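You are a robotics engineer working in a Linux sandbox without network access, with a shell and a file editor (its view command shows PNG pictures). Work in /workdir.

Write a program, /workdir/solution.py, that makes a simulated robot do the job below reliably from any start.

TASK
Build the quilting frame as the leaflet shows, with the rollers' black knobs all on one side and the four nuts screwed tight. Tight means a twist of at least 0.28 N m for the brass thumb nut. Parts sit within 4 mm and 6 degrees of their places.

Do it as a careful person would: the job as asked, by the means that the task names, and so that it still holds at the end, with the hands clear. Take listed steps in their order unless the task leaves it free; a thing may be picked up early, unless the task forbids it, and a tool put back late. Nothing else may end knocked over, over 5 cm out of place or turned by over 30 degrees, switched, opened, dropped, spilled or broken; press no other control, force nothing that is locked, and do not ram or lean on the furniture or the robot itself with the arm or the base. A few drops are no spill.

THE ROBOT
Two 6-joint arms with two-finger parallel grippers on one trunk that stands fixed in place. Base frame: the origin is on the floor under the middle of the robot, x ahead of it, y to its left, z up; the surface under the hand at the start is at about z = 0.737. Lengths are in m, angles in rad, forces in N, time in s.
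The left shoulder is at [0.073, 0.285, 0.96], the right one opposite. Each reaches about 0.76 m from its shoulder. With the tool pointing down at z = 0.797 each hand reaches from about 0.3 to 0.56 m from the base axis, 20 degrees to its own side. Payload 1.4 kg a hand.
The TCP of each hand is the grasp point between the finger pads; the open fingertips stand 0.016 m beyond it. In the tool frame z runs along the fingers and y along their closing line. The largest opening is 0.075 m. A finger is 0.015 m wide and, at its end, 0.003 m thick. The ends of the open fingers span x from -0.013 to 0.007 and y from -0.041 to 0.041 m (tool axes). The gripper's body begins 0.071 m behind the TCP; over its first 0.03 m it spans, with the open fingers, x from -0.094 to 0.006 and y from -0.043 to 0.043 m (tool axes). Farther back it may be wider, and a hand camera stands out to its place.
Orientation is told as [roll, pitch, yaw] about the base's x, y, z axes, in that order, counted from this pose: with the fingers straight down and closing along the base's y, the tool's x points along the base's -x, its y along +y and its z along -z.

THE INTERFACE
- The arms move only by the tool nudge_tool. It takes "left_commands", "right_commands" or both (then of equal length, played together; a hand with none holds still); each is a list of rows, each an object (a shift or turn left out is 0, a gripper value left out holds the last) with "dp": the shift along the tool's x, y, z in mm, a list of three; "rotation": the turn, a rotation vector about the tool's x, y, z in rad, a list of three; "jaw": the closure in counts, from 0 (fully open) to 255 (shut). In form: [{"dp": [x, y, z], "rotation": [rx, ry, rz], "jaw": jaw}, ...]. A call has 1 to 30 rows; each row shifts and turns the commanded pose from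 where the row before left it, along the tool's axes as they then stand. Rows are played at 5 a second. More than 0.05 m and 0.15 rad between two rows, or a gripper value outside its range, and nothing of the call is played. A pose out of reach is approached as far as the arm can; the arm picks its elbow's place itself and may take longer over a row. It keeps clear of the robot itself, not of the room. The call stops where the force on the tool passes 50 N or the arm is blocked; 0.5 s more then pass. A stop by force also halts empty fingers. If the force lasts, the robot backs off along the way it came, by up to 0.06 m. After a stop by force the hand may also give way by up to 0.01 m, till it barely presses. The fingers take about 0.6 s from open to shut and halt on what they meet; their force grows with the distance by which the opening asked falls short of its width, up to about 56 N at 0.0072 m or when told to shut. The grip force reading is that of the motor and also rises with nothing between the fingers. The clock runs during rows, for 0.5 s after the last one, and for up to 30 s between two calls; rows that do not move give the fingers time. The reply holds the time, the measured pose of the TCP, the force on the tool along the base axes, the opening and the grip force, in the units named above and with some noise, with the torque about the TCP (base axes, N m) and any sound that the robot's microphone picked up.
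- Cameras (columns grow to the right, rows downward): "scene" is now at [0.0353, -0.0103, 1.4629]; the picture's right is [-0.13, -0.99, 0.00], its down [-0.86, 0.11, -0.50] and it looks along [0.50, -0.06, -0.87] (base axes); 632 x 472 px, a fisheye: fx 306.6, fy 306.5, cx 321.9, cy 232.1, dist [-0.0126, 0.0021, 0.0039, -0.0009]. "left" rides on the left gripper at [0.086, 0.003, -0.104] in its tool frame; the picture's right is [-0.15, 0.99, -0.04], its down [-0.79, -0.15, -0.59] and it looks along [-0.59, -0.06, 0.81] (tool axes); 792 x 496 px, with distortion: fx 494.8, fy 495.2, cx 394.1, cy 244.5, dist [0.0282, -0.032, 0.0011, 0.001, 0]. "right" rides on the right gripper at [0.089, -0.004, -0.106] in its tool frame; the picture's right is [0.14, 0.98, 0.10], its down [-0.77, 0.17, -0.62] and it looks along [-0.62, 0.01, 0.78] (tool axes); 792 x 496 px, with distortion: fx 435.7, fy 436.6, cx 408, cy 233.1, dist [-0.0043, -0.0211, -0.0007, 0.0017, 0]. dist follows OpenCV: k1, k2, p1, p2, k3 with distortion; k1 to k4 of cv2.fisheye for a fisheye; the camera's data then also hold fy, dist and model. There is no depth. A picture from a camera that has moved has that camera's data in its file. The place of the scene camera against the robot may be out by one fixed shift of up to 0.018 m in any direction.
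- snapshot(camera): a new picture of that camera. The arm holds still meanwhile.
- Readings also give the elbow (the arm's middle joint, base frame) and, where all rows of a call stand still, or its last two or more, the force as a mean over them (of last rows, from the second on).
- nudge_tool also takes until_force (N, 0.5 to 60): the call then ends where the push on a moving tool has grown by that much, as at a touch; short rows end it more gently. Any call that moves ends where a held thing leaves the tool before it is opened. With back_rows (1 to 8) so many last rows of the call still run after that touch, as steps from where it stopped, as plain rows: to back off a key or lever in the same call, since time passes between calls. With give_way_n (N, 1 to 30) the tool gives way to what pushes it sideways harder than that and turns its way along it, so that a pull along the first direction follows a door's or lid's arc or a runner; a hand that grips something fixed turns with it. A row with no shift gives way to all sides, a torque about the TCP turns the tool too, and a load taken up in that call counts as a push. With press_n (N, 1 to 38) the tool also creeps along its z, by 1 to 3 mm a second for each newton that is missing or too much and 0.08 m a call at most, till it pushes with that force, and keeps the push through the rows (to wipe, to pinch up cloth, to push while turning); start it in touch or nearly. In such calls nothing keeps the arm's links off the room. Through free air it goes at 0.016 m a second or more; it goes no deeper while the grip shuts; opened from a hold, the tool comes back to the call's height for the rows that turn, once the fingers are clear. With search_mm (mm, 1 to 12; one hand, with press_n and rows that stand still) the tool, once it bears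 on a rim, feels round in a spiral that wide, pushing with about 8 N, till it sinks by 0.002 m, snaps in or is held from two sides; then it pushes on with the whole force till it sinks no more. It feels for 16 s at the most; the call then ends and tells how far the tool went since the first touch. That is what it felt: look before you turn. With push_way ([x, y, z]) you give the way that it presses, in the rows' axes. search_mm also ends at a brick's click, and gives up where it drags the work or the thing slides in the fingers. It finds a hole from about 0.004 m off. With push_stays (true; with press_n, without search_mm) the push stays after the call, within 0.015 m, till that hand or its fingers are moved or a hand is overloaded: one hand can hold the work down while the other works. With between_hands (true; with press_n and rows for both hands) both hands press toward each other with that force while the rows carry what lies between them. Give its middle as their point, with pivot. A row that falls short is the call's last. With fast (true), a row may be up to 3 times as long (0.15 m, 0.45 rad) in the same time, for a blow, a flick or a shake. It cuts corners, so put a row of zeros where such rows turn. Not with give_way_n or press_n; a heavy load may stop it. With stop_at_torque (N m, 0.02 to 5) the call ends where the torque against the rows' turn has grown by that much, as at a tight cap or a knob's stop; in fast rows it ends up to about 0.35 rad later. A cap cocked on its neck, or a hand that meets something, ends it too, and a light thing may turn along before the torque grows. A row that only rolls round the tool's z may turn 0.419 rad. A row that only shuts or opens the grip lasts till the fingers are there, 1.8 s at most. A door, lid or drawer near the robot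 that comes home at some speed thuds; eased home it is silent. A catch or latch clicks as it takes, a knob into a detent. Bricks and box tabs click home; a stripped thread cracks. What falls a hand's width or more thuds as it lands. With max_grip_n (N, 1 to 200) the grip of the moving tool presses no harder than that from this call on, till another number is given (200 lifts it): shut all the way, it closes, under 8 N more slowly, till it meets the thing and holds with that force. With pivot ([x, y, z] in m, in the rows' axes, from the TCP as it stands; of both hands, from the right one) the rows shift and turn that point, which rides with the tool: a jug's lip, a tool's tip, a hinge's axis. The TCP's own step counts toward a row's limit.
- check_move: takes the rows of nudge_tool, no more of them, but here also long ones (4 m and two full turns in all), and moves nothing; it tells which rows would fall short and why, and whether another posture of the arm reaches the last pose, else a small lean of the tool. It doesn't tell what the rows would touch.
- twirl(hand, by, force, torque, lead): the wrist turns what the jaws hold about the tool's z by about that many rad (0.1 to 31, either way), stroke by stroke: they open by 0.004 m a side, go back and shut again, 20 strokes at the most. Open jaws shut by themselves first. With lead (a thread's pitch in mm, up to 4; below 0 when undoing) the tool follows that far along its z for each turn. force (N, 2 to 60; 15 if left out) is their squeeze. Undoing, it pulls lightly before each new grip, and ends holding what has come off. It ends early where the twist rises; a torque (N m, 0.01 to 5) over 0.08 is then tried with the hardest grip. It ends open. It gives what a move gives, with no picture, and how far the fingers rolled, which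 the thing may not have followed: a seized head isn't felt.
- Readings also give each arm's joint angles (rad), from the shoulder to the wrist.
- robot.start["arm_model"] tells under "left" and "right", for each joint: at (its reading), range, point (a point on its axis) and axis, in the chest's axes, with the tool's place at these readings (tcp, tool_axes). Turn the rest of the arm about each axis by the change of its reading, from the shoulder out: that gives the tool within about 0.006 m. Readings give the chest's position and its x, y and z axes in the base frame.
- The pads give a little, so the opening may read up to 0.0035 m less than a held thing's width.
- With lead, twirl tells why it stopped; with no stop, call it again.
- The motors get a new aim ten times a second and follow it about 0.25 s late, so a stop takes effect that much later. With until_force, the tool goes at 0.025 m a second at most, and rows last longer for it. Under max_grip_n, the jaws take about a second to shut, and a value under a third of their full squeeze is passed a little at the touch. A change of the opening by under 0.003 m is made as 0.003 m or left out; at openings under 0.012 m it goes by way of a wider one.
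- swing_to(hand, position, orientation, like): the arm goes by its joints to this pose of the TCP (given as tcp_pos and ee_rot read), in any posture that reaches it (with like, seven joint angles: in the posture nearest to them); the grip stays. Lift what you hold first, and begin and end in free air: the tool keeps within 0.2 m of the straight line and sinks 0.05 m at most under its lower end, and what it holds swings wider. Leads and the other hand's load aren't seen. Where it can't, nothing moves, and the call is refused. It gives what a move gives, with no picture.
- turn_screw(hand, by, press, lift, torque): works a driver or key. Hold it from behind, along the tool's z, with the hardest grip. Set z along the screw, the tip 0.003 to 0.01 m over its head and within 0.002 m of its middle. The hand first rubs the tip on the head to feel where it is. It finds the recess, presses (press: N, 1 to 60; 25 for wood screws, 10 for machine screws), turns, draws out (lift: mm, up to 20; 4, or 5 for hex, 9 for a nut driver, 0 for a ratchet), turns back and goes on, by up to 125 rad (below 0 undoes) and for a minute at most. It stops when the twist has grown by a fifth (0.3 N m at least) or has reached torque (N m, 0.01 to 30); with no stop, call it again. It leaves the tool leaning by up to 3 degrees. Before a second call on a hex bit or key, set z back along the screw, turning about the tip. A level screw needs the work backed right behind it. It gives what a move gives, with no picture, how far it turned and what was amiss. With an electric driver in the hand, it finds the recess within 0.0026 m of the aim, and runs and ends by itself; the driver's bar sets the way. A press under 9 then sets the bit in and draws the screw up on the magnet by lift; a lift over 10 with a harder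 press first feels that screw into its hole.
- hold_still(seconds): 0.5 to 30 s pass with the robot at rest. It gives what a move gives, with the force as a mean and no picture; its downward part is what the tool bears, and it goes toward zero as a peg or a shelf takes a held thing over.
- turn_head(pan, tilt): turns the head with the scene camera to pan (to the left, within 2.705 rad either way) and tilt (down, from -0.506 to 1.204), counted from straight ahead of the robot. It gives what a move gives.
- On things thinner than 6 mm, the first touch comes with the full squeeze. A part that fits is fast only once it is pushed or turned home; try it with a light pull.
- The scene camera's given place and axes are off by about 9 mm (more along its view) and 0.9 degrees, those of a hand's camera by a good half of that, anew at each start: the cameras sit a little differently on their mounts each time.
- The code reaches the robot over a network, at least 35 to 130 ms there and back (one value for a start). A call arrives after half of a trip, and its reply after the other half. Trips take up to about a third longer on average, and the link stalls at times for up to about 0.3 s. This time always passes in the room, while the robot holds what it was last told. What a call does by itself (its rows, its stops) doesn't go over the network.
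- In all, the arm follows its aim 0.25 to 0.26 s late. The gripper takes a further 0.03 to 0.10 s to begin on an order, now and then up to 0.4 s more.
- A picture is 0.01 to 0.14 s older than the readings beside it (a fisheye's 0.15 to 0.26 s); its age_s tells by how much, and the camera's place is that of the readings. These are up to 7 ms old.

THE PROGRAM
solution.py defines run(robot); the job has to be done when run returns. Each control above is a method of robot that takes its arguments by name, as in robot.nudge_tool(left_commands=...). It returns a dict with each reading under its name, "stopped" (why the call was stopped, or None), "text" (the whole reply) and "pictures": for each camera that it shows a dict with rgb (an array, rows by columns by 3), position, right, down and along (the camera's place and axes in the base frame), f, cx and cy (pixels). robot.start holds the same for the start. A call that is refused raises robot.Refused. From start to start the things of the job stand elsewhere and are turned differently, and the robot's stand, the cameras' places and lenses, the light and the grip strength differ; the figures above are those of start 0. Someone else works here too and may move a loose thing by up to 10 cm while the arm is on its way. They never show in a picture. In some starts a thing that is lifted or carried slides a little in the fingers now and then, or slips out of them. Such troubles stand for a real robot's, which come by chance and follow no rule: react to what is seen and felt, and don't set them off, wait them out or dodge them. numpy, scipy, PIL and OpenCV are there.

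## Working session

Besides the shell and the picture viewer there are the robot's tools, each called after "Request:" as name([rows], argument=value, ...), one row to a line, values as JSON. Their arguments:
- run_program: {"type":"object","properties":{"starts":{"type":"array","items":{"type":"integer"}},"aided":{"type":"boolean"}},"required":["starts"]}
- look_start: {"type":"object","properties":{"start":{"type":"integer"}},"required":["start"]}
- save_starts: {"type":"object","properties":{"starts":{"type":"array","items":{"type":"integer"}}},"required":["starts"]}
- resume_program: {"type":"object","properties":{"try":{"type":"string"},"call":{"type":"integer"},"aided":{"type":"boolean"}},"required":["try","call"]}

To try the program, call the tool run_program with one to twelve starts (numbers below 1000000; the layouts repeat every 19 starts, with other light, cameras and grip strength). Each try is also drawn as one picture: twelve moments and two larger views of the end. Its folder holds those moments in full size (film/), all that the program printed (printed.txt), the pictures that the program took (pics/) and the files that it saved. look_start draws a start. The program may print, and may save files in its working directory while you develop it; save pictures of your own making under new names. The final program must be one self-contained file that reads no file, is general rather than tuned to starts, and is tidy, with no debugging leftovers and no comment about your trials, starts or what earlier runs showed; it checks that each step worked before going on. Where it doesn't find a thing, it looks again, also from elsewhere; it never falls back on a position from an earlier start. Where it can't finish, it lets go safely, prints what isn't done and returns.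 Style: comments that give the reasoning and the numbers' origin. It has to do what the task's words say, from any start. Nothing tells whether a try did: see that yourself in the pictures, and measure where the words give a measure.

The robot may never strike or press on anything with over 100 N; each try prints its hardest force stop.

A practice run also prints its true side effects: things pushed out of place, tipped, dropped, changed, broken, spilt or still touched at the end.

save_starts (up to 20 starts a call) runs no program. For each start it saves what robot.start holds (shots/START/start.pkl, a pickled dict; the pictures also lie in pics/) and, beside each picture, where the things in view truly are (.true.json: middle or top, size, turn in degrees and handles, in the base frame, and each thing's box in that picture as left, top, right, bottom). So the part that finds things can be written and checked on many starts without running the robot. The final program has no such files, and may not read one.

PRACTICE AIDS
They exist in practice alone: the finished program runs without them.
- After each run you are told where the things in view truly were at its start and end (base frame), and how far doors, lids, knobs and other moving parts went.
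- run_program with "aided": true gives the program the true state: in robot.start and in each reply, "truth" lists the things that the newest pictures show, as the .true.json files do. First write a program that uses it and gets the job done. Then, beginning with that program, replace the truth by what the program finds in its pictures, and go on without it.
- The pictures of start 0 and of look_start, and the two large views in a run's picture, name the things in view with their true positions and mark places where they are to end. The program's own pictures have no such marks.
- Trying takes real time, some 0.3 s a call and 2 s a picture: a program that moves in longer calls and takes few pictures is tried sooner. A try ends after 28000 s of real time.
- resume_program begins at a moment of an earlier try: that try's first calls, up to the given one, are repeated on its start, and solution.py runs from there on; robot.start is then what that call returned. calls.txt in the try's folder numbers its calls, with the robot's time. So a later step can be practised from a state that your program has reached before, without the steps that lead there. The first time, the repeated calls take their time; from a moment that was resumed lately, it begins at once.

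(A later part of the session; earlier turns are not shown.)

Request:
run_program(starts=[389,390,391,392,393,394,395,396,397,398,399,400])

```text
start 389: the program ran to its end; ended at 2544 s after 1338 calls; force stops 0; side effects: none; picture: runs/042_start389/film.png
truly, at the start (base frame, m): frame leg middle [0.39, -0.275, 0.824], turned 87.0 degrees; frame leg middle [0.456, -0.278, 0.824], turned 87.0 degrees; frame leg middle [0.522, -0.281, 0.824], turned -89.0 degrees; frame leg middle [0.589, -0.284, 0.824], turned 87.0 degrees; notched rail middle [0.389, 0.323, 0.768], turned -11.0 degrees; notched rail middle [0.506, -0.12, 0.768], turned -16.0 degrees; quilt roller middle [0.526, 0.469, 0.774], turned -3.0 degrees; quilt roller middle [0.523, 0.412, 0.774], turned -3.0 degrees; quilt roller middle [0.52, 0.355, 0.774], turned -3.0 degrees; keeper bar middle [0.585, -0.19, 0.763], turned 20.0 degrees; keeper bar middle [0.575, -0.332, 0.757], turned 176.0 degrees; brass thumb nut middle [0.396, 0.189, 0.764], turned 78.0 degrees; brass thumb nut middle [0.408, 0.137, 0.764], turned 136.0 degrees; brass thumb nut middle [0.411, 0.065, 0.764], turned -166.0 degrees; brass thumb nut middle [0.396, 0.013, 0.764], turned -67.0 degrees
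truly, at the end (base frame, m): frame leg middle [0.61, 0.213, 0.824], turned 176.0 degrees; frame leg middle [0.599, -0.036, 0.824], turned -4.0 degrees; frame leg middle [0.468, 0.219, 0.824], turned -5.0 degrees; frame leg middle [0.457, -0.03, 0.824], turned 87.0 degrees; notched rail middle [0.539, 0.216, 0.854], turned -3.0 degrees; notched rail middle [0.529, -0.033, 0.854], turned -2.0 degrees; quilt roller middle [0.494, 0.089, 0.858], turned -93.0 degrees; quilt roller middle [0.534, 0.087, 0.858], turned -93.0 degrees; quilt roller middle [0.574, 0.086, 0.858], turned -93.0 degrees; keeper bar middle [0.539, 0.217, 0.871], turned -2.0 degrees; keeper bar middle [0.529, -0.033, 0.871], turned 178.0 degrees; brass thumb nut middle [0.61, 0.213, 0.883], turned -17.0 degrees; brass thumb nut middle [0.468, 0.219, 0.883], turned 111.0 degrees; brass thumb nut middle [0.457, -0.03, 0.883], turned 82.0 degrees; brass thumb nut middle [0.599, -0.036, 0.883], turned -170.0 degrees
Trying again, as the left arm stopped: stopped in row 11 (left hand): the held thing left the tool; the commanded pose is now the measured one.
Trying again, as the left arm stopped: out of reach.
The frame is built and its four nuts are tight.

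start 390: the program ran to its end; ended at 3146 s after 1691 calls; force stops 0; side effects: none; picture: runs/042_start390/film.png
truly, at the start (base frame, m): frame leg middle [0.456, -0.245, 0.81], turned 93.0 degrees; frame leg middle [0.521, -0.242, 0.81], turned 93.0 degrees; frame leg middle [0.586, -0.239, 0.81], turned 93.0 degrees; frame leg middle [0.652, -0.236, 0.81], turned -174.0 degrees; notched rail middle [0.533, 0.332, 0.755], turned 180.0 degrees; notched rail middle [0.718, -0.185, 0.746], turned 97.0 degrees; quilt roller middle [0.521, 0.496, 0.761], turned 3.0 degrees; quilt roller middle [0.524, 0.44, 0.761], turned 3.0 degrees; quilt roller middle [0.526, 0.384, 0.761], turned 3.0 degrees; keeper bar middle [0.575, -0.123, 0.75], turned 179.0 degrees; keeper bar middle [0.556, -0.158, 0.75], turned 180.0 degrees; brass thumb nut middle [0.433, 0.204, 0.751], turned -131.0 degrees; brass thumb nut middle [0.445, 0.133, 0.751], turned 27.0 degrees; brass thumb nut middle [0.401, 0.094, 0.751], turned 75.0 degrees; brass thumb nut middle [0.408, 0.008, 0.751], turned -67.0 degrees; project board middle [0.538, 0.127, 0.751], turned -87.0 degrees
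truly, at the end (base frame, m): frame leg middle [0.495, 0.25, 0.81], turned 90.0 degrees; frame leg middle [0.643, 0.009, 0.81], turned 0.0 degrees; frame leg middle [0.635, 0.255, 0.81], turned -180.0 degrees; frame leg middle [0.503, 0.004, 0.81], turned 180.0 degrees; notched rail middle [0.566, 0.252, 0.839], turned -178.0 degrees; notched rail middle [0.574, 0.006, 0.839], turned 2.0 degrees; quilt roller middle [0.531, 0.124, 0.844], turned -88.0 degrees; quilt roller middle [0.57, 0.125, 0.844], turned -88.0 degrees; quilt roller middle [0.609, 0.126, 0.844], turned -88.0 degrees; keeper bar middle [0.566, 0.253, 0.856], turned 2.0 degrees; keeper bar middle [0.573, 0.007, 0.856], turned -179.0 degrees; brass thumb nut middle [0.635, 0.255, 0.868], turned 171.0 degrees; brass thumb nut middle [0.495, 0.25, 0.868], turned -124.0 degrees; brass thumb nut middle [0.503, 0.004, 0.868], turned 64.0 degrees; brass thumb nut middle [0.643, 0.009, 0.868], turned -174.0 degrees
Trying again, as a rail has moved.
Trying again, as a keeper is no longer where it was.
The frame is built and its four nuts are tight.

start 391: the program ran to its end; ended at 2435 s after 1247 calls; force stops 0; side effects: none; picture: runs/042_start391/film.png
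truly, at the start (base frame, m): frame leg middle [0.35, -0.402, 0.814], turned 87.0 degrees; frame leg middle [0.419, -0.406, 0.814], turned 83.0 degrees; frame leg middle [0.489, -0.41, 0.814], turned -96.0 degrees; frame leg middle [0.559, -0.413, 0.814], turned 87.0 degrees; notched rail middle [0.494, 0.202, 0.755], turned 172.0 degrees; notched rail middle [0.461, -0.223, 0.755], turned 171.0 degrees; quilt roller middle [0.497, 0.381, 0.761], turned -3.0 degrees; quilt roller middle [0.494, 0.321, 0.761], turned -3.0 degrees; quilt roller middle [0.491, 0.261, 0.761], turned -3.0 degrees; keeper bar middle [0.31, -0.295, 0.749], turned 87.0 degrees; keeper bar middle [0.529, -0.317, 0.749], turned -144.0 degrees; brass thumb nut middle [0.36, 0.072, 0.75], turned 63.0 degrees; brass thumb nut middle [0.331, 0.027, 0.75], turned -14.0 degrees; brass thumb nut middle [0.384, -0.02, 0.75], turned 76.0 degrees; brass thumb nut middle [0.365, -0.078, 0.75], turned 83.0 degrees
truly, at the end (base frame, m): frame leg middle [0.425, -0.144, 0.814], turned 175.0 degrees; frame leg middle [0.439, 0.119, 0.814], turned -95.0 degrees; frame leg middle [0.574, -0.152, 0.814], turned -5.0 degrees; frame leg middle [0.589, 0.111, 0.814], turned 175.0 degrees; notched rail middle [0.515, 0.115, 0.845], turned 177.0 degrees; notched rail middle [0.5, -0.148, 0.845], turned 176.0 degrees; quilt roller middle [0.466, -0.019, 0.85], turned -93.0 degrees; quilt roller middle [0.508, -0.021, 0.85], turned -93.0 degrees; quilt roller middle [0.549, -0.023, 0.85], turned -93.0 degrees; keeper bar middle [0.515, 0.116, 0.863], turned 177.0 degrees; keeper bar middle [0.5, -0.148, 0.863], turned 176.0 degrees; brass thumb nut middle [0.589, 0.111, 0.876], turned -6.0 degrees; brass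 thumb nut middle [0.439, 0.119, 0.876], turned -136.0 degrees; brass thumb nut middle [0.425, -0.144, 0.876], turned -50.0 degrees; brass thumb nut middle [0.574, -0.152, 0.876], turned -86.0 degrees
Trying again, as a leg has moved.
The frame is built and its four nuts are tight.

start 392: the program ran to its end; ended at 2435 s after 1317 calls; force stops 0; side effects: none; picture: runs/042_start392/film.png
truly, at the start (base frame, m): frame leg middle [0.433, -0.317, 0.819], turned 92.0 degrees; frame leg middle [0.5, -0.314, 0.819], turned 92.0 degrees; frame leg middle [0.567, -0.312, 0.819], turned 92.0 degrees; frame leg middle [0.633, -0.309, 0.819], turned -173.0 degrees; notched rail middle [0.51, 0.267, 0.763], turned -177.0 degrees; notched rail middle [0.584, -0.134, 0.763], turned 170.0 degrees; quilt roller middle [0.506, 0.439, 0.769], turned 2.0 degrees; quilt roller middle [0.508, 0.382, 0.769], turned 2.0 degrees; quilt roller middle [0.511, 0.325, 0.769], turned 2.0 degrees; keeper bar middle [0.552, -0.214, 0.758], turned -2.0 degrees; keeper bar middle [0.516, -0.26, 0.758], turned -14.0 degrees; brass thumb nut middle [0.409, 0.124, 0.758], turned -15.0 degrees; brass thumb nut middle [0.417, 0.08, 0.758], turned -77.0 degrees; brass thumb nut middle [0.401, 0.001, 0.758], turned 47.0 degrees; brass thumb nut middle [0.418, -0.055, 0.758], turned -47.0 degrees; project board middle [0.52, 0.062, 0.758], turned -88.0 degrees
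truly, at the end (base frame, m): frame leg middle [0.47, 0.185, 0.819], turned 179.0 degrees; frame leg middle [0.617, -0.064, 0.819], turned 179.0 degrees; frame leg middle [0.474, -0.066, 0.819], turned 88.0 degrees; frame leg middle [0.613, 0.187, 0.819], turned 179.0 degrees; notched rail middle [0.542, 0.186, 0.849], turned -179.0 degrees; notched rail middle [0.545, -0.065, 0.849], turned -179.0 degrees; quilt roller middle [0.504, 0.055, 0.853], turned -89.0 degrees; quilt roller middle [0.544, 0.056, 0.853], turned -89.0 degrees; quilt roller middle [0.584, 0.056, 0.853], turned -89.0 degrees; keeper bar middle [0.541, 0.186, 0.866], turned 1.0 degrees; keeper bar middle [0.545, -0.065, 0.866], turned 1.0 degrees; brass thumb nut middle [0.613, 0.187, 0.878], turned -69.0 degrees; brass thumb nut middle [0.47, 0.185, 0.878], turned -57.0 degrees; brass thumb nut middle [0.474, -0.066, 0.878], turned 113.0 degrees; brass thumb nut middle [0.617, -0.064, 0.878], turned 34.0 degrees
The frame is built and its four nuts are tight.

start 393: the program ran to its end; ended at 2772 s after 1427 calls; force stops 0; side effects: none; picture: runs/042_start393/film.png
truly, at the start (base frame, m): frame leg middle [0.388, -0.258, 0.824], turned 91.0 degrees; frame leg middle [0.458, -0.256, 0.824], turned 91.0 degrees; frame leg middle [0.527, -0.255, 0.824], turned 91.0 degrees; frame leg middle [0.597, -0.253, 0.824], turned 91.0 degrees; notched rail middle [0.498, 0.354, 0.766], turned -170.0 degrees; notched rail middle [0.334, -0.094, 0.766], turned 100.0 degrees; quilt roller middle [0.475, 0.528, 0.771], turned 1.0 degrees; quilt roller middle [0.476, 0.469, 0.771], turned 1.0 degrees; quilt roller middle [0.477, 0.409, 0.771], turned 1.0 degrees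; keeper bar middle [0.492, -0.12, 0.76], turned -178.0 degrees; keeper bar middle [0.483, -0.176, 0.76], turned 169.0 degrees; brass thumb nut middle [0.35, 0.222, 0.761], turned -112.0 degrees; brass thumb nut middle [0.37, 0.182, 0.761], turned 72.0 degrees; brass thumb nut middle [0.383, 0.095, 0.761], turned -150.0 degrees; brass thumb nut middle [0.372, 0.052, 0.761], turned -160.0 degrees; project board middle [0.484, 0.136, 0.761], turned -89.0 degrees
truly, at the end (base frame, m): frame leg middle [0.441, 0.266, 0.824], turned 179.0 degrees; frame leg middle [0.595, 0.008, 0.824], turned -1.0 degrees; frame leg middle [0.447, 0.005, 0.824], turned 89.0 degrees; notched rail middle [0.515, 0.268, 0.855], turned -179.0 degrees; notched rail middle [0.522, 0.007, 0.855], turned -179.0 degrees; quilt roller middle [0.477, 0.132, 0.859], turned -89.0 degrees; quilt roller middle [0.519, 0.133, 0.859], turned -89.0 degrees; quilt roller middle [0.56, 0.134, 0.859], turned -89.0 degrees; keeper bar middle [0.515, 0.268, 0.872], turned -179.0 degrees; keeper bar middle [0.522, 0.007, 0.872], turned -179.0 degrees; brass thumb nut middle [0.441, 0.266, 0.885], turned -114.0 degrees; brass thumb nut middle [0.589, 0.27, 0.885], turned -3.0 degrees; brass thumb nut middle [0.447, 0.005, 0.885], turned -106.0 degrees; brass thumb nut middle [0.595, 0.008, 0.885], turned 129.0 degrees
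Trying again, as the left arm stopped: stopped in row 7 (left hand): the held thing left the tool; the commanded pose is now the measured one.
Trying again, as the left arm stopped: stopped in row 11 (left hand): the held thing left the tool; the commanded pose is now the measured one.
Trying again, as the left arm stopped: stopped in row 11 (left hand): the held thing left the tool; the commanded pose is now the measured one.
Trying again, as the left arm stopped: out of reach.
The frame is built and its four nuts are tight.

start 394: the program ran to its end; ended at 2433 s after 1249 calls; force stops 0; side effects: none; picture: runs/042_start394/film.png
truly, at the start (base frame, m): frame leg middle [0.376, -0.34, 0.826], turned 173.0 degrees; frame leg middle [0.441, -0.343, 0.826], turned 87.0 degrees; frame leg middle [0.507, -0.346, 0.826], turned 87.0 degrees; frame leg middle [0.573, -0.349, 0.826], turned 87.0 degrees; notched rail middle [0.519, 0.239, 0.77], turned 175.0 degrees; notched rail middle [0.491, -0.156, 0.77], turned 170.0 degrees; quilt roller middle [0.509, 0.401, 0.776], turned -3.0 degrees; quilt roller middle [0.507, 0.344, 0.776], turned -3.0 degrees; quilt roller middle [0.504, 0.288, 0.776], turned -3.0 degrees; keeper bar middle [0.41, -0.201, 0.764], turned 0.0 degrees; keeper bar middle [0.593, -0.248, 0.764], turned -2.0 degrees; brass thumb nut middle [0.376, 0.114, 0.765], turned 55.0 degrees; brass thumb nut middle [0.375, 0.069, 0.765], turned 38.0 degrees; brass thumb nut middle [0.367, 0.017, 0.765], turned -92.0 degrees; brass thumb nut middle [0.388, -0.071, 0.765], turned 114.0 degrees
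truly, at the end (base frame, m): frame leg middle [0.454, 0.152, 0.826], turned -95.0 degrees; frame leg middle [0.44, -0.096, 0.826], turned 174.0 degrees; frame leg middle [0.581, -0.104, 0.826], turned 175.0 degrees; frame leg middle [0.595, 0.145, 0.826], turned 175.0 degrees; notched rail middle [0.525, 0.148, 0.855], turned 177.0 degrees; notched rail middle [0.511, -0.1, 0.855], turned 176.0 degrees; quilt roller middle [0.479, 0.022, 0.859], turned -93.0 degrees; quilt roller middle [0.518, 0.02, 0.859], turned -93.0 degrees; quilt roller middle [0.557, 0.017, 0.859], turned -93.0 degrees; keeper bar middle [0.525, 0.148, 0.872], turned -3.0 degrees; keeper bar middle [0.511, -0.1, 0.872], turned -4.0 degrees; brass thumb nut middle [0.595, 0.145, 0.884], turned 146.0 degrees; brass thumb nut middle [0.454, 0.152, 0.884], turned -59.0 degrees; brass thumb nut middle [0.44, -0.096, 0.884], turned 9.0 degrees; brass thumb nut middle [0.581, -0.104, 0.884], turned -138.0 degrees
The frame is built and its four nuts are tight.

start 395: the program ran to its end; ended at 1844 s after 771 calls; force stops 0; side effects: frame rail2 was dropped, not set down; picture: runs/042_start395/film.png
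truly, at the start (base frame, m): frame leg middle [0.398, -0.257, 0.814], turned 89.0 degrees; frame leg middle [0.465, -0.258, 0.814], turned 180.0 degrees; frame leg middle [0.532, -0.26, 0.814], turned 92.0 degrees; frame leg middle [0.599, -0.261, 0.814], turned 89.0 degrees; notched rail middle [0.469, 0.352, 0.757], turned -2.0 degrees; notched rail middle [0.433, -0.079, 0.757], turned 8.0 degrees; quilt roller middle [0.514, 0.498, 0.763], turned -1.0 degrees; quilt roller middle [0.513, 0.441, 0.763], turned -1.0 degrees; quilt roller middle [0.511, 0.383, 0.763], turned -1.0 degrees; keeper bar middle [0.552, -0.128, 0.752], turned 178.0 degrees; keeper bar middle [0.528, -0.2, 0.752], turned -174.0 degrees; brass thumb nut middle [0.369, 0.214, 0.753], turned 158.0 degrees; brass thumb nut middle [0.407, 0.147, 0.753], turned 132.0 degrees; brass thumb nut middle [0.398, 0.106, 0.753], turned -30.0 degrees; brass thumb nut middle [0.4, 0.009, 0.753], turned -21.0 degrees; project board middle [0.506, 0.119, 0.753], turned -91.0 degrees
truly, at the end (base frame, m): frame leg middle [0.61, 0.243, 0.814], turned 180.0 degrees; frame leg middle [0.466, 0.244, 0.814], turned -90.0 degrees; frame leg middle [0.702, -0.009, 0.751], turned 179.0 degrees; frame leg middle [0.543, -0.057, 0.757], turned -93.0 degrees; notched rail middle [0.538, 0.244, 0.844], turned 0.0 degrees; notched rail middle [0.538, -0.017, 0.777], turned 1.0 degrees; quilt roller middle [0.514, 0.498, 0.763], turned -1.0 degrees; quilt roller middle [0.513, 0.441, 0.763], turned -1.0 degrees; quilt roller middle [0.512, 0.383, 0.763], turned -1.0 degrees; keeper bar middle [0.553, -0.128, 0.752], turned 178.0 degrees; keeper bar middle [0.528, -0.2, 0.752], turned -174.0 degrees; brass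 thumb nut middle [0.369, 0.214, 0.753], turned 158.0 degrees; brass thumb nut middle [0.407, 0.146, 0.753], turned 132.0 degrees; brass thumb nut middle [0.398, 0.106, 0.753], turned -30.0 degrees; brass thumb nut middle [0.401, 0.009, 0.753], turned -21.0 degrees
Trying again, as a rail is no longer where it was.
Trying again, as a rail does not sit right.
Trying again, as a rail is not where it was put.
Trying again, as a rail is not where it was put.
Trying again, as a rail is not where it was put.
Trying again, as a rail cannot be put down with this grip.
Trying again, as a rail is not where it was put.
Trying again, as a rail is not where it was put.
Giving up, as the hand does not get to a rail.
Not done: rail in place, roller in place, roller in place, roller in place, keeper in place, keeper in place, nut in place, nut in place, nut in place, nut in place.

start 396: the program ran to its end; ended at 2464 s after 1218 calls; force stops 0; side effects: none; picture: runs/042_start396/film.png
truly, at the start (base frame, m): frame leg middle [0.305, -0.287, 0.824], turned 92.0 degrees; frame leg middle [0.374, -0.285, 0.824], turned 177.0 degrees; frame leg middle [0.443, -0.283, 0.824], turned 92.0 degrees; frame leg middle [0.512, -0.281, 0.824], turned -86.0 degrees; notched rail middle [0.406, 0.311, 0.766], turned -7.0 degrees; notched rail middle [0.224, 0.063, 0.762], turned 104.0 degrees; quilt roller middle [0.387, 0.494, 0.772], turned 2.0 degrees; quilt roller middle [0.389, 0.435, 0.772], turned 2.0 degrees; quilt roller middle [0.391, 0.376, 0.772], turned 2.0 degrees; keeper bar middle [0.288, -0.138, 0.76], turned 87.0 degrees; keeper bar middle [0.466, -0.191, 0.76], turned 31.0 degrees; brass thumb nut middle [0.28, 0.215, 0.761], turned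 86.0 degrees; brass thumb nut middle [0.296, 0.133, 0.761], turned -63.0 degrees; brass thumb nut middle [0.294, 0.079, 0.761], turned 80.0 degrees; brass thumb nut middle [0.288, -0.021, 0.761], turned -90.0 degrees; project board middle [0.398, 0.104, 0.761], turned -88.0 degrees
truly, at the end (base frame, m): frame leg middle [0.499, 0.239, 0.824], turned -180.0 degrees; frame leg middle [0.352, 0.234, 0.824], turned -90.0 degrees; frame leg middle [0.36, -0.025, 0.824], turned 90.0 degrees; frame leg middle [0.507, -0.02, 0.824], turned 180.0 degrees; notched rail middle [0.434, -0.022, 0.854], turned 2.0 degrees; notched rail middle [0.426, 0.237, 0.854], turned -178.0 degrees; quilt roller middle [0.389, 0.101, 0.859], turned -88.0 degrees; quilt roller middle [0.43, 0.102, 0.859], turned -88.0 degrees; quilt roller middle [0.471, 0.104, 0.859], turned -88.0 degrees; keeper bar middle [0.426, 0.236, 0.872], turned -178.0 degrees; keeper bar middle [0.434, -0.022, 0.872], turned 1.0 degrees; brass thumb nut middle [0.499, 0.239, 0.885], turned -117.0 degrees; brass thumb nut middle [0.352, 0.234, 0.885], turned 149.0 degrees; brass thumb nut middle [0.507, -0.02, 0.885], turned 102.0 degrees; brass thumb nut middle [0.36, -0.025, 0.885], turned -147.0 degrees
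The frame is built and its four nuts are tight.

start 397: the program ran to its end; ended at 2643 s after 1384 calls; force stops 0; side effects: none; picture: runs/042_start397/film.png
truly, at the start (base frame, m): frame leg middle [0.412, -0.373, 0.825], turned 98.0 degrees; frame leg middle [0.482, -0.368, 0.825], turned 94.0 degrees; frame leg middle [0.551, -0.364, 0.825], turned 94.0 degrees; frame leg middle [0.621, -0.359, 0.825], turned 94.0 degrees; notched rail middle [0.409, 0.23, 0.766], turned 15.0 degrees; notched rail middle [0.504, -0.18, 0.766], turned -176.0 degrees; quilt roller middle [0.464, 0.419, 0.772], turned 4.0 degrees; quilt roller middle [0.468, 0.359, 0.772], turned 4.0 degrees; quilt roller middle [0.472, 0.3, 0.772], turned 4.0 degrees; keeper bar middle [0.553, -0.224, 0.76], turned -176.0 degrees; keeper bar middle [0.547, -0.277, 0.76], turned 177.0 degrees; brass thumb nut middle [0.376, 0.125, 0.761], turned -142.0 degrees; brass thumb nut middle [0.35, 0.062, 0.761], turned -101.0 degrees; brass thumb nut middle [0.361, 0.003, 0.761], turned 127.0 degrees; brass thumb nut middle [0.388, -0.091, 0.761], turned -13.0 degrees
truly, at the end (base frame, m): frame leg middle [0.441, 0.155, 0.825], turned 91.0 degrees; frame leg middle [0.605, -0.098, 0.825], turned 91.0 degrees; frame leg middle [0.59, 0.164, 0.825], turned -179.0 degrees; frame leg middle [0.457, -0.107, 0.825], turned 91.0 degrees; notched rail middle [0.516, 0.16, 0.855], turned 4.0 degrees; notched rail middle [0.531, -0.103, 0.855], turned -176.0 degrees; quilt roller middle [0.482, 0.02, 0.86], turned -87.0 degrees; quilt roller middle [0.523, 0.023, 0.86], turned -87.0 degrees; quilt roller middle [0.565, 0.025, 0.86], turned -87.0 degrees; keeper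 bar middle [0.515, 0.16, 0.873], turned -176.0 degrees; keeper bar middle [0.53, -0.103, 0.873], turned -176.0 degrees; brass thumb nut middle [0.59, 0.164, 0.886], turned 64.0 degrees; brass thumb nut middle [0.441, 0.155, 0.886], turned 116.0 degrees; brass thumb nut middle [0.457, -0.107, 0.886], turned 167.0 degrees; brass thumb nut middle [0.605, -0.098, 0.886], turned -54.0 degrees
The frame is built and its four nuts are tight.

start 398: the program ran to its end; ended at 2267 s after 1106 calls; force stops 0; side effects: none; picture: runs/042_start398/film.png
truly, at the start (base frame, m): frame leg middle [0.268, -0.311, 0.814], turned 84.0 degrees; frame leg middle [0.333, -0.318, 0.814], turned 169.0 degrees; frame leg middle [0.397, -0.325, 0.814], turned 173.0 degrees; frame leg middle [0.462, -0.332, 0.814], turned 84.0 degrees; notched rail middle [0.43, 0.256, 0.759], turned 169.0 degrees; notched rail middle [0.409, -0.164, 0.759], turned 168.0 degrees; quilt roller middle [0.442, 0.408, 0.764], turned -6.0 degrees; quilt roller middle [0.436, 0.353, 0.764], turned -6.0 degrees; quilt roller middle [0.43, 0.297, 0.764], turned -6.0 degrees; keeper bar middle [0.485, -0.235, 0.753], turned 174.0 degrees; keeper bar middle [0.382, -0.278, 0.753], turned -14.0 degrees; brass thumb nut middle [0.313, 0.144, 0.754], turned 176.0 degrees; brass thumb nut middle [0.301, 0.102, 0.754], turned 38.0 degrees; brass thumb nut middle [0.298, 0.046, 0.754], turned 7.0 degrees; brass thumb nut middle [0.281, -0.028, 0.754], turned -6.0 degrees; frame base middle [0.436, 0.039, 0.757], turned -96.0 degrees
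truly, at the end (base frame, m): frame leg middle [0.515, 0.155, 0.814], turned 172.0 degrees; frame leg middle [0.376, 0.169, 0.814], turned 172.0 degrees; frame leg middle [0.351, -0.074, 0.814], turned -9.0 degrees; frame leg middle [0.489, -0.089, 0.814], turned -98.0 degrees; notched rail middle [0.445, 0.162, 0.842], turned 174.0 degrees; notched rail middle [0.42, -0.082, 0.842], turned 173.0 degrees; quilt roller middle [0.394, 0.041, 0.847], turned -96.0 degrees; quilt roller middle [0.433, 0.036, 0.847], turned -96.0 degrees; quilt roller middle [0.471, 0.032, 0.847], turned -96.0 degrees; keeper bar middle [0.445, 0.162, 0.859], turned 173.0 degrees; keeper bar middle [0.42, -0.082, 0.859], turned -7.0 degrees; brass thumb nut middle [0.515, 0.155, 0.871], turned -150.0 degrees; brass thumb nut middle [0.376, 0.169, 0.871], turned -118.0 degrees; brass thumb nut middle [0.351, -0.074, 0.871], turned 97.0 degrees; brass thumb nut middle [0.489, -0.089, 0.871], turned -11.0 degrees
The frame is built and its four nuts are tight.

start 399: the program ran to its end; ended at 2098 s after 1051 calls; force stops 0; side effects: none; picture: runs/042_start399/film.png
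truly, at the start (base frame, m): frame leg middle [0.249, -0.373, 0.814], turned 86.0 degrees; frame leg middle [0.315, -0.377, 0.814], turned 86.0 degrees; frame leg middle [0.382, -0.381, 0.814], turned 86.0 degrees; frame leg middle [0.448, -0.385, 0.814], turned 86.0 degrees; notched rail middle [0.416, 0.18, 0.758], turned 169.0 degrees; notched rail middle [0.461, -0.455, 0.748], turned 6.0 degrees; quilt roller middle [0.396, 0.37, 0.763], turned -4.0 degrees; quilt roller middle [0.392, 0.314, 0.763], turned -4.0 degrees; quilt roller middle [0.388, 0.257, 0.763], turned -4.0 degrees; keeper bar middle [0.396, -0.304, 0.752], turned 173.0 degrees; keeper bar middle [0.214, -0.274, 0.752], turned 89.0 degrees; brass thumb nut middle [0.271, 0.118, 0.753], turned -53.0 degrees; brass thumb nut middle [0.269, 0.058, 0.753], turned 61.0 degrees; brass thumb nut middle [0.267, -0.017, 0.753], turned 53.0 degrees; brass thumb nut middle [0.258, -0.114, 0.753], turned -17.0 degrees; project board middle [0.372, -0.005, 0.753], turned -94.0 degrees
truly, at the end (base frame, m): frame leg middle [0.316, -0.13, 0.814], turned 173.0 degrees; frame leg middle [0.335, 0.12, 0.814], turned 173.0 degrees; frame leg middle [0.458, -0.14, 0.814], turned 174.0 degrees; frame leg middle [0.477, 0.109, 0.814], turned -96.0 degrees; notched rail middle [0.406, 0.115, 0.843], turned 175.0 degrees; notched rail middle [0.387, -0.135, 0.843], turned -5.0 degrees; quilt roller middle [0.357, -0.012, 0.848], turned -94.0 degrees; quilt roller middle [0.397, -0.015, 0.848], turned -94.0 degrees; quilt roller middle [0.436, -0.018, 0.848], turned -94.0 degrees; keeper bar middle [0.406, 0.114, 0.86], turned 176.0 degrees; keeper bar middle [0.387, -0.135, 0.86], turned 175.0 degrees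; brass thumb nut middle [0.335, 0.12, 0.873], turned -124.0 degrees; brass thumb nut middle [0.477, 0.109, 0.873], turned 26.0 degrees; brass thumb nut middle [0.458, -0.14, 0.873], turned -160.0 degrees; brass thumb nut middle [0.316, -0.129, 0.873], turned 5.0 degrees
The frame is built and its four nuts are tight.

start 400: the program ran to its end; ended at 2127 s after 569 calls; force stops 0; side effects: none; picture: runs/042_start400/film.png
truly, at the start (base frame, m): frame leg middle [0.441, -0.342, 0.809], turned -87.0 degrees; frame leg middle [0.509, -0.341, 0.809], turned 91.0 degrees; frame leg middle [0.578, -0.34, 0.809], turned 91.0 degrees; frame leg middle [0.646, -0.339, 0.809], turned 91.0 degrees; notched rail middle [0.477, 0.266, 0.752], turned 170.0 degrees; notched rail middle [0.722, -0.29, 0.742], turned 90.0 degrees; quilt roller middle [0.534, 0.434, 0.757], turned 1.0 degrees; quilt roller middle [0.534, 0.375, 0.757], turned 1.0 degrees; quilt roller middle [0.535, 0.316, 0.757], turned 1.0 degrees; keeper bar middle [0.448, -0.197, 0.746], turned 174.0 degrees; keeper bar middle [0.496, -0.295, 0.746], turned 176.0 degrees; brass thumb nut middle [0.422, 0.128, 0.747], turned 94.0 degrees; brass thumb nut middle [0.402, 0.09, 0.747], turned -103.0 degrees; brass thumb nut middle [0.428, -0.026, 0.747], turned -177.0 degrees; brass thumb nut middle [0.401, -0.063, 0.747], turned -74.0 degrees; project board middle [0.539, 0.046, 0.747], turned -89.0 degrees
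truly, at the end (base frame, m): frame leg middle [0.488, 0.173, 0.809], turned 1.0 degrees; frame leg middle [0.642, -0.082, 0.809], turned -178.0 degrees; frame leg middle [0.494, -0.086, 0.809], turned -179.0 degrees; frame leg middle [0.635, 0.176, 0.809], turned -178.0 degrees; notched rail middle [0.562, 0.174, 0.84], turned -179.0 degrees; notched rail middle [0.791, -0.219, 0.742], turned 90.0 degrees; quilt roller middle [0.534, 0.434, 0.757], turned 1.0 degrees; quilt roller middle [0.534, 0.375, 0.757], turned 1.0 degrees; quilt roller middle [0.535, 0.316, 0.757], turned 1.0 degrees; keeper bar middle [0.448, -0.197, 0.746], turned 174.0 degrees; keeper bar middle [0.496, -0.295, 0.746], turned 176.0 degrees; brass thumb nut middle [0.422, 0.128, 0.747], turned 94.0 degrees; brass thumb nut middle [0.402, 0.09, 0.747], turned -103.0 degrees; brass thumb nut middle [0.428, -0.026, 0.747], turned -177.0 degrees; brass thumb nut middle [0.401, -0.063, 0.747], turned -74.0 degrees
Trying again, as the right hand does not get where it should.
Trying again, as a rail is no longer where it was.
Trying again, as there is no way to get a rail to its place.
Trying again, as there is no way to get a rail to its place.
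Trying again, as a rail has moved.
Trying again, as there is no way to get a rail to its place.
Trying again, as there is no way to get a rail to its place.
Trying again, as there is no way to get a rail to its place.
Trying again, as a rail has moved.
Giving up, as there is no way to get a rail to its place.
Not done: rail in place, roller in place, roller in place, roller in place, keeper in place, keeper in place, nut in place, nut in place, nut in place, nut in place.
```

```bash
cd /workdir && ls && ls runs | tail -20 && cat runs/042_start395/printed.txt && echo ---- && cat runs/042_start400/printed.txt && wc -l src/*.py
```

```text
__pycache__
dev
pics
runs
shots
solution.py
src
start0
041_start367
041_start369
041_start370
041_start377
041_start384
041_start385
041_start386
041_start388
042_start389
042_start390
042_start391
042_start392
042_start393
042_start394
042_start395
042_start396
042_start397
042_start398
042_start399
042_start400
Trying again, as a rail is no longer where it was.
Trying again, as a rail does not sit right.
Trying again, as a rail is not where it was put.
Trying again, as a rail is not where it was put.
Trying again, as a rail is not where it was put.
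Trying again, as a rail cannot be put down with this grip.
Trying again, as a rail is not where it was put.
Trying again, as a rail is not where it was put.
Giving up, as the hand does not get to a rail.
Not done: rail in place, roller in place, roller in place, roller in place, keeper in place, keeper in place, nut in place, nut in place, nut in place, nut in place.
----
Trying again, as the right hand does not get where it should.
Trying again, as a rail is no longer where it was.
Trying again, as there is no way to get a rail to its place.
Trying again, as there is no way to get a rail to its place.
Trying again, as a rail has moved.
Trying again, as there is no way to get a rail to its place.
Trying again, as there is no way to get a rail to its place.
Trying again, as there is no way to get a rail to its place.
Trying again, as a rail has moved.
Giving up, as there is no way to get a rail to its place.
Not done: rail in place, roller in place, roller in place, roller in place, keeper in place, keeper in place, nut in place, nut in place, nut in place, nut in place.
   314 src/a_geom.py
   172 src/b_pic.py
   318 src/c_arm.py
   338 src/d_world.py
   410 src/e_find.py
   468 src/f_plan.py
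   783 src/g_job.py
  2803 total
```

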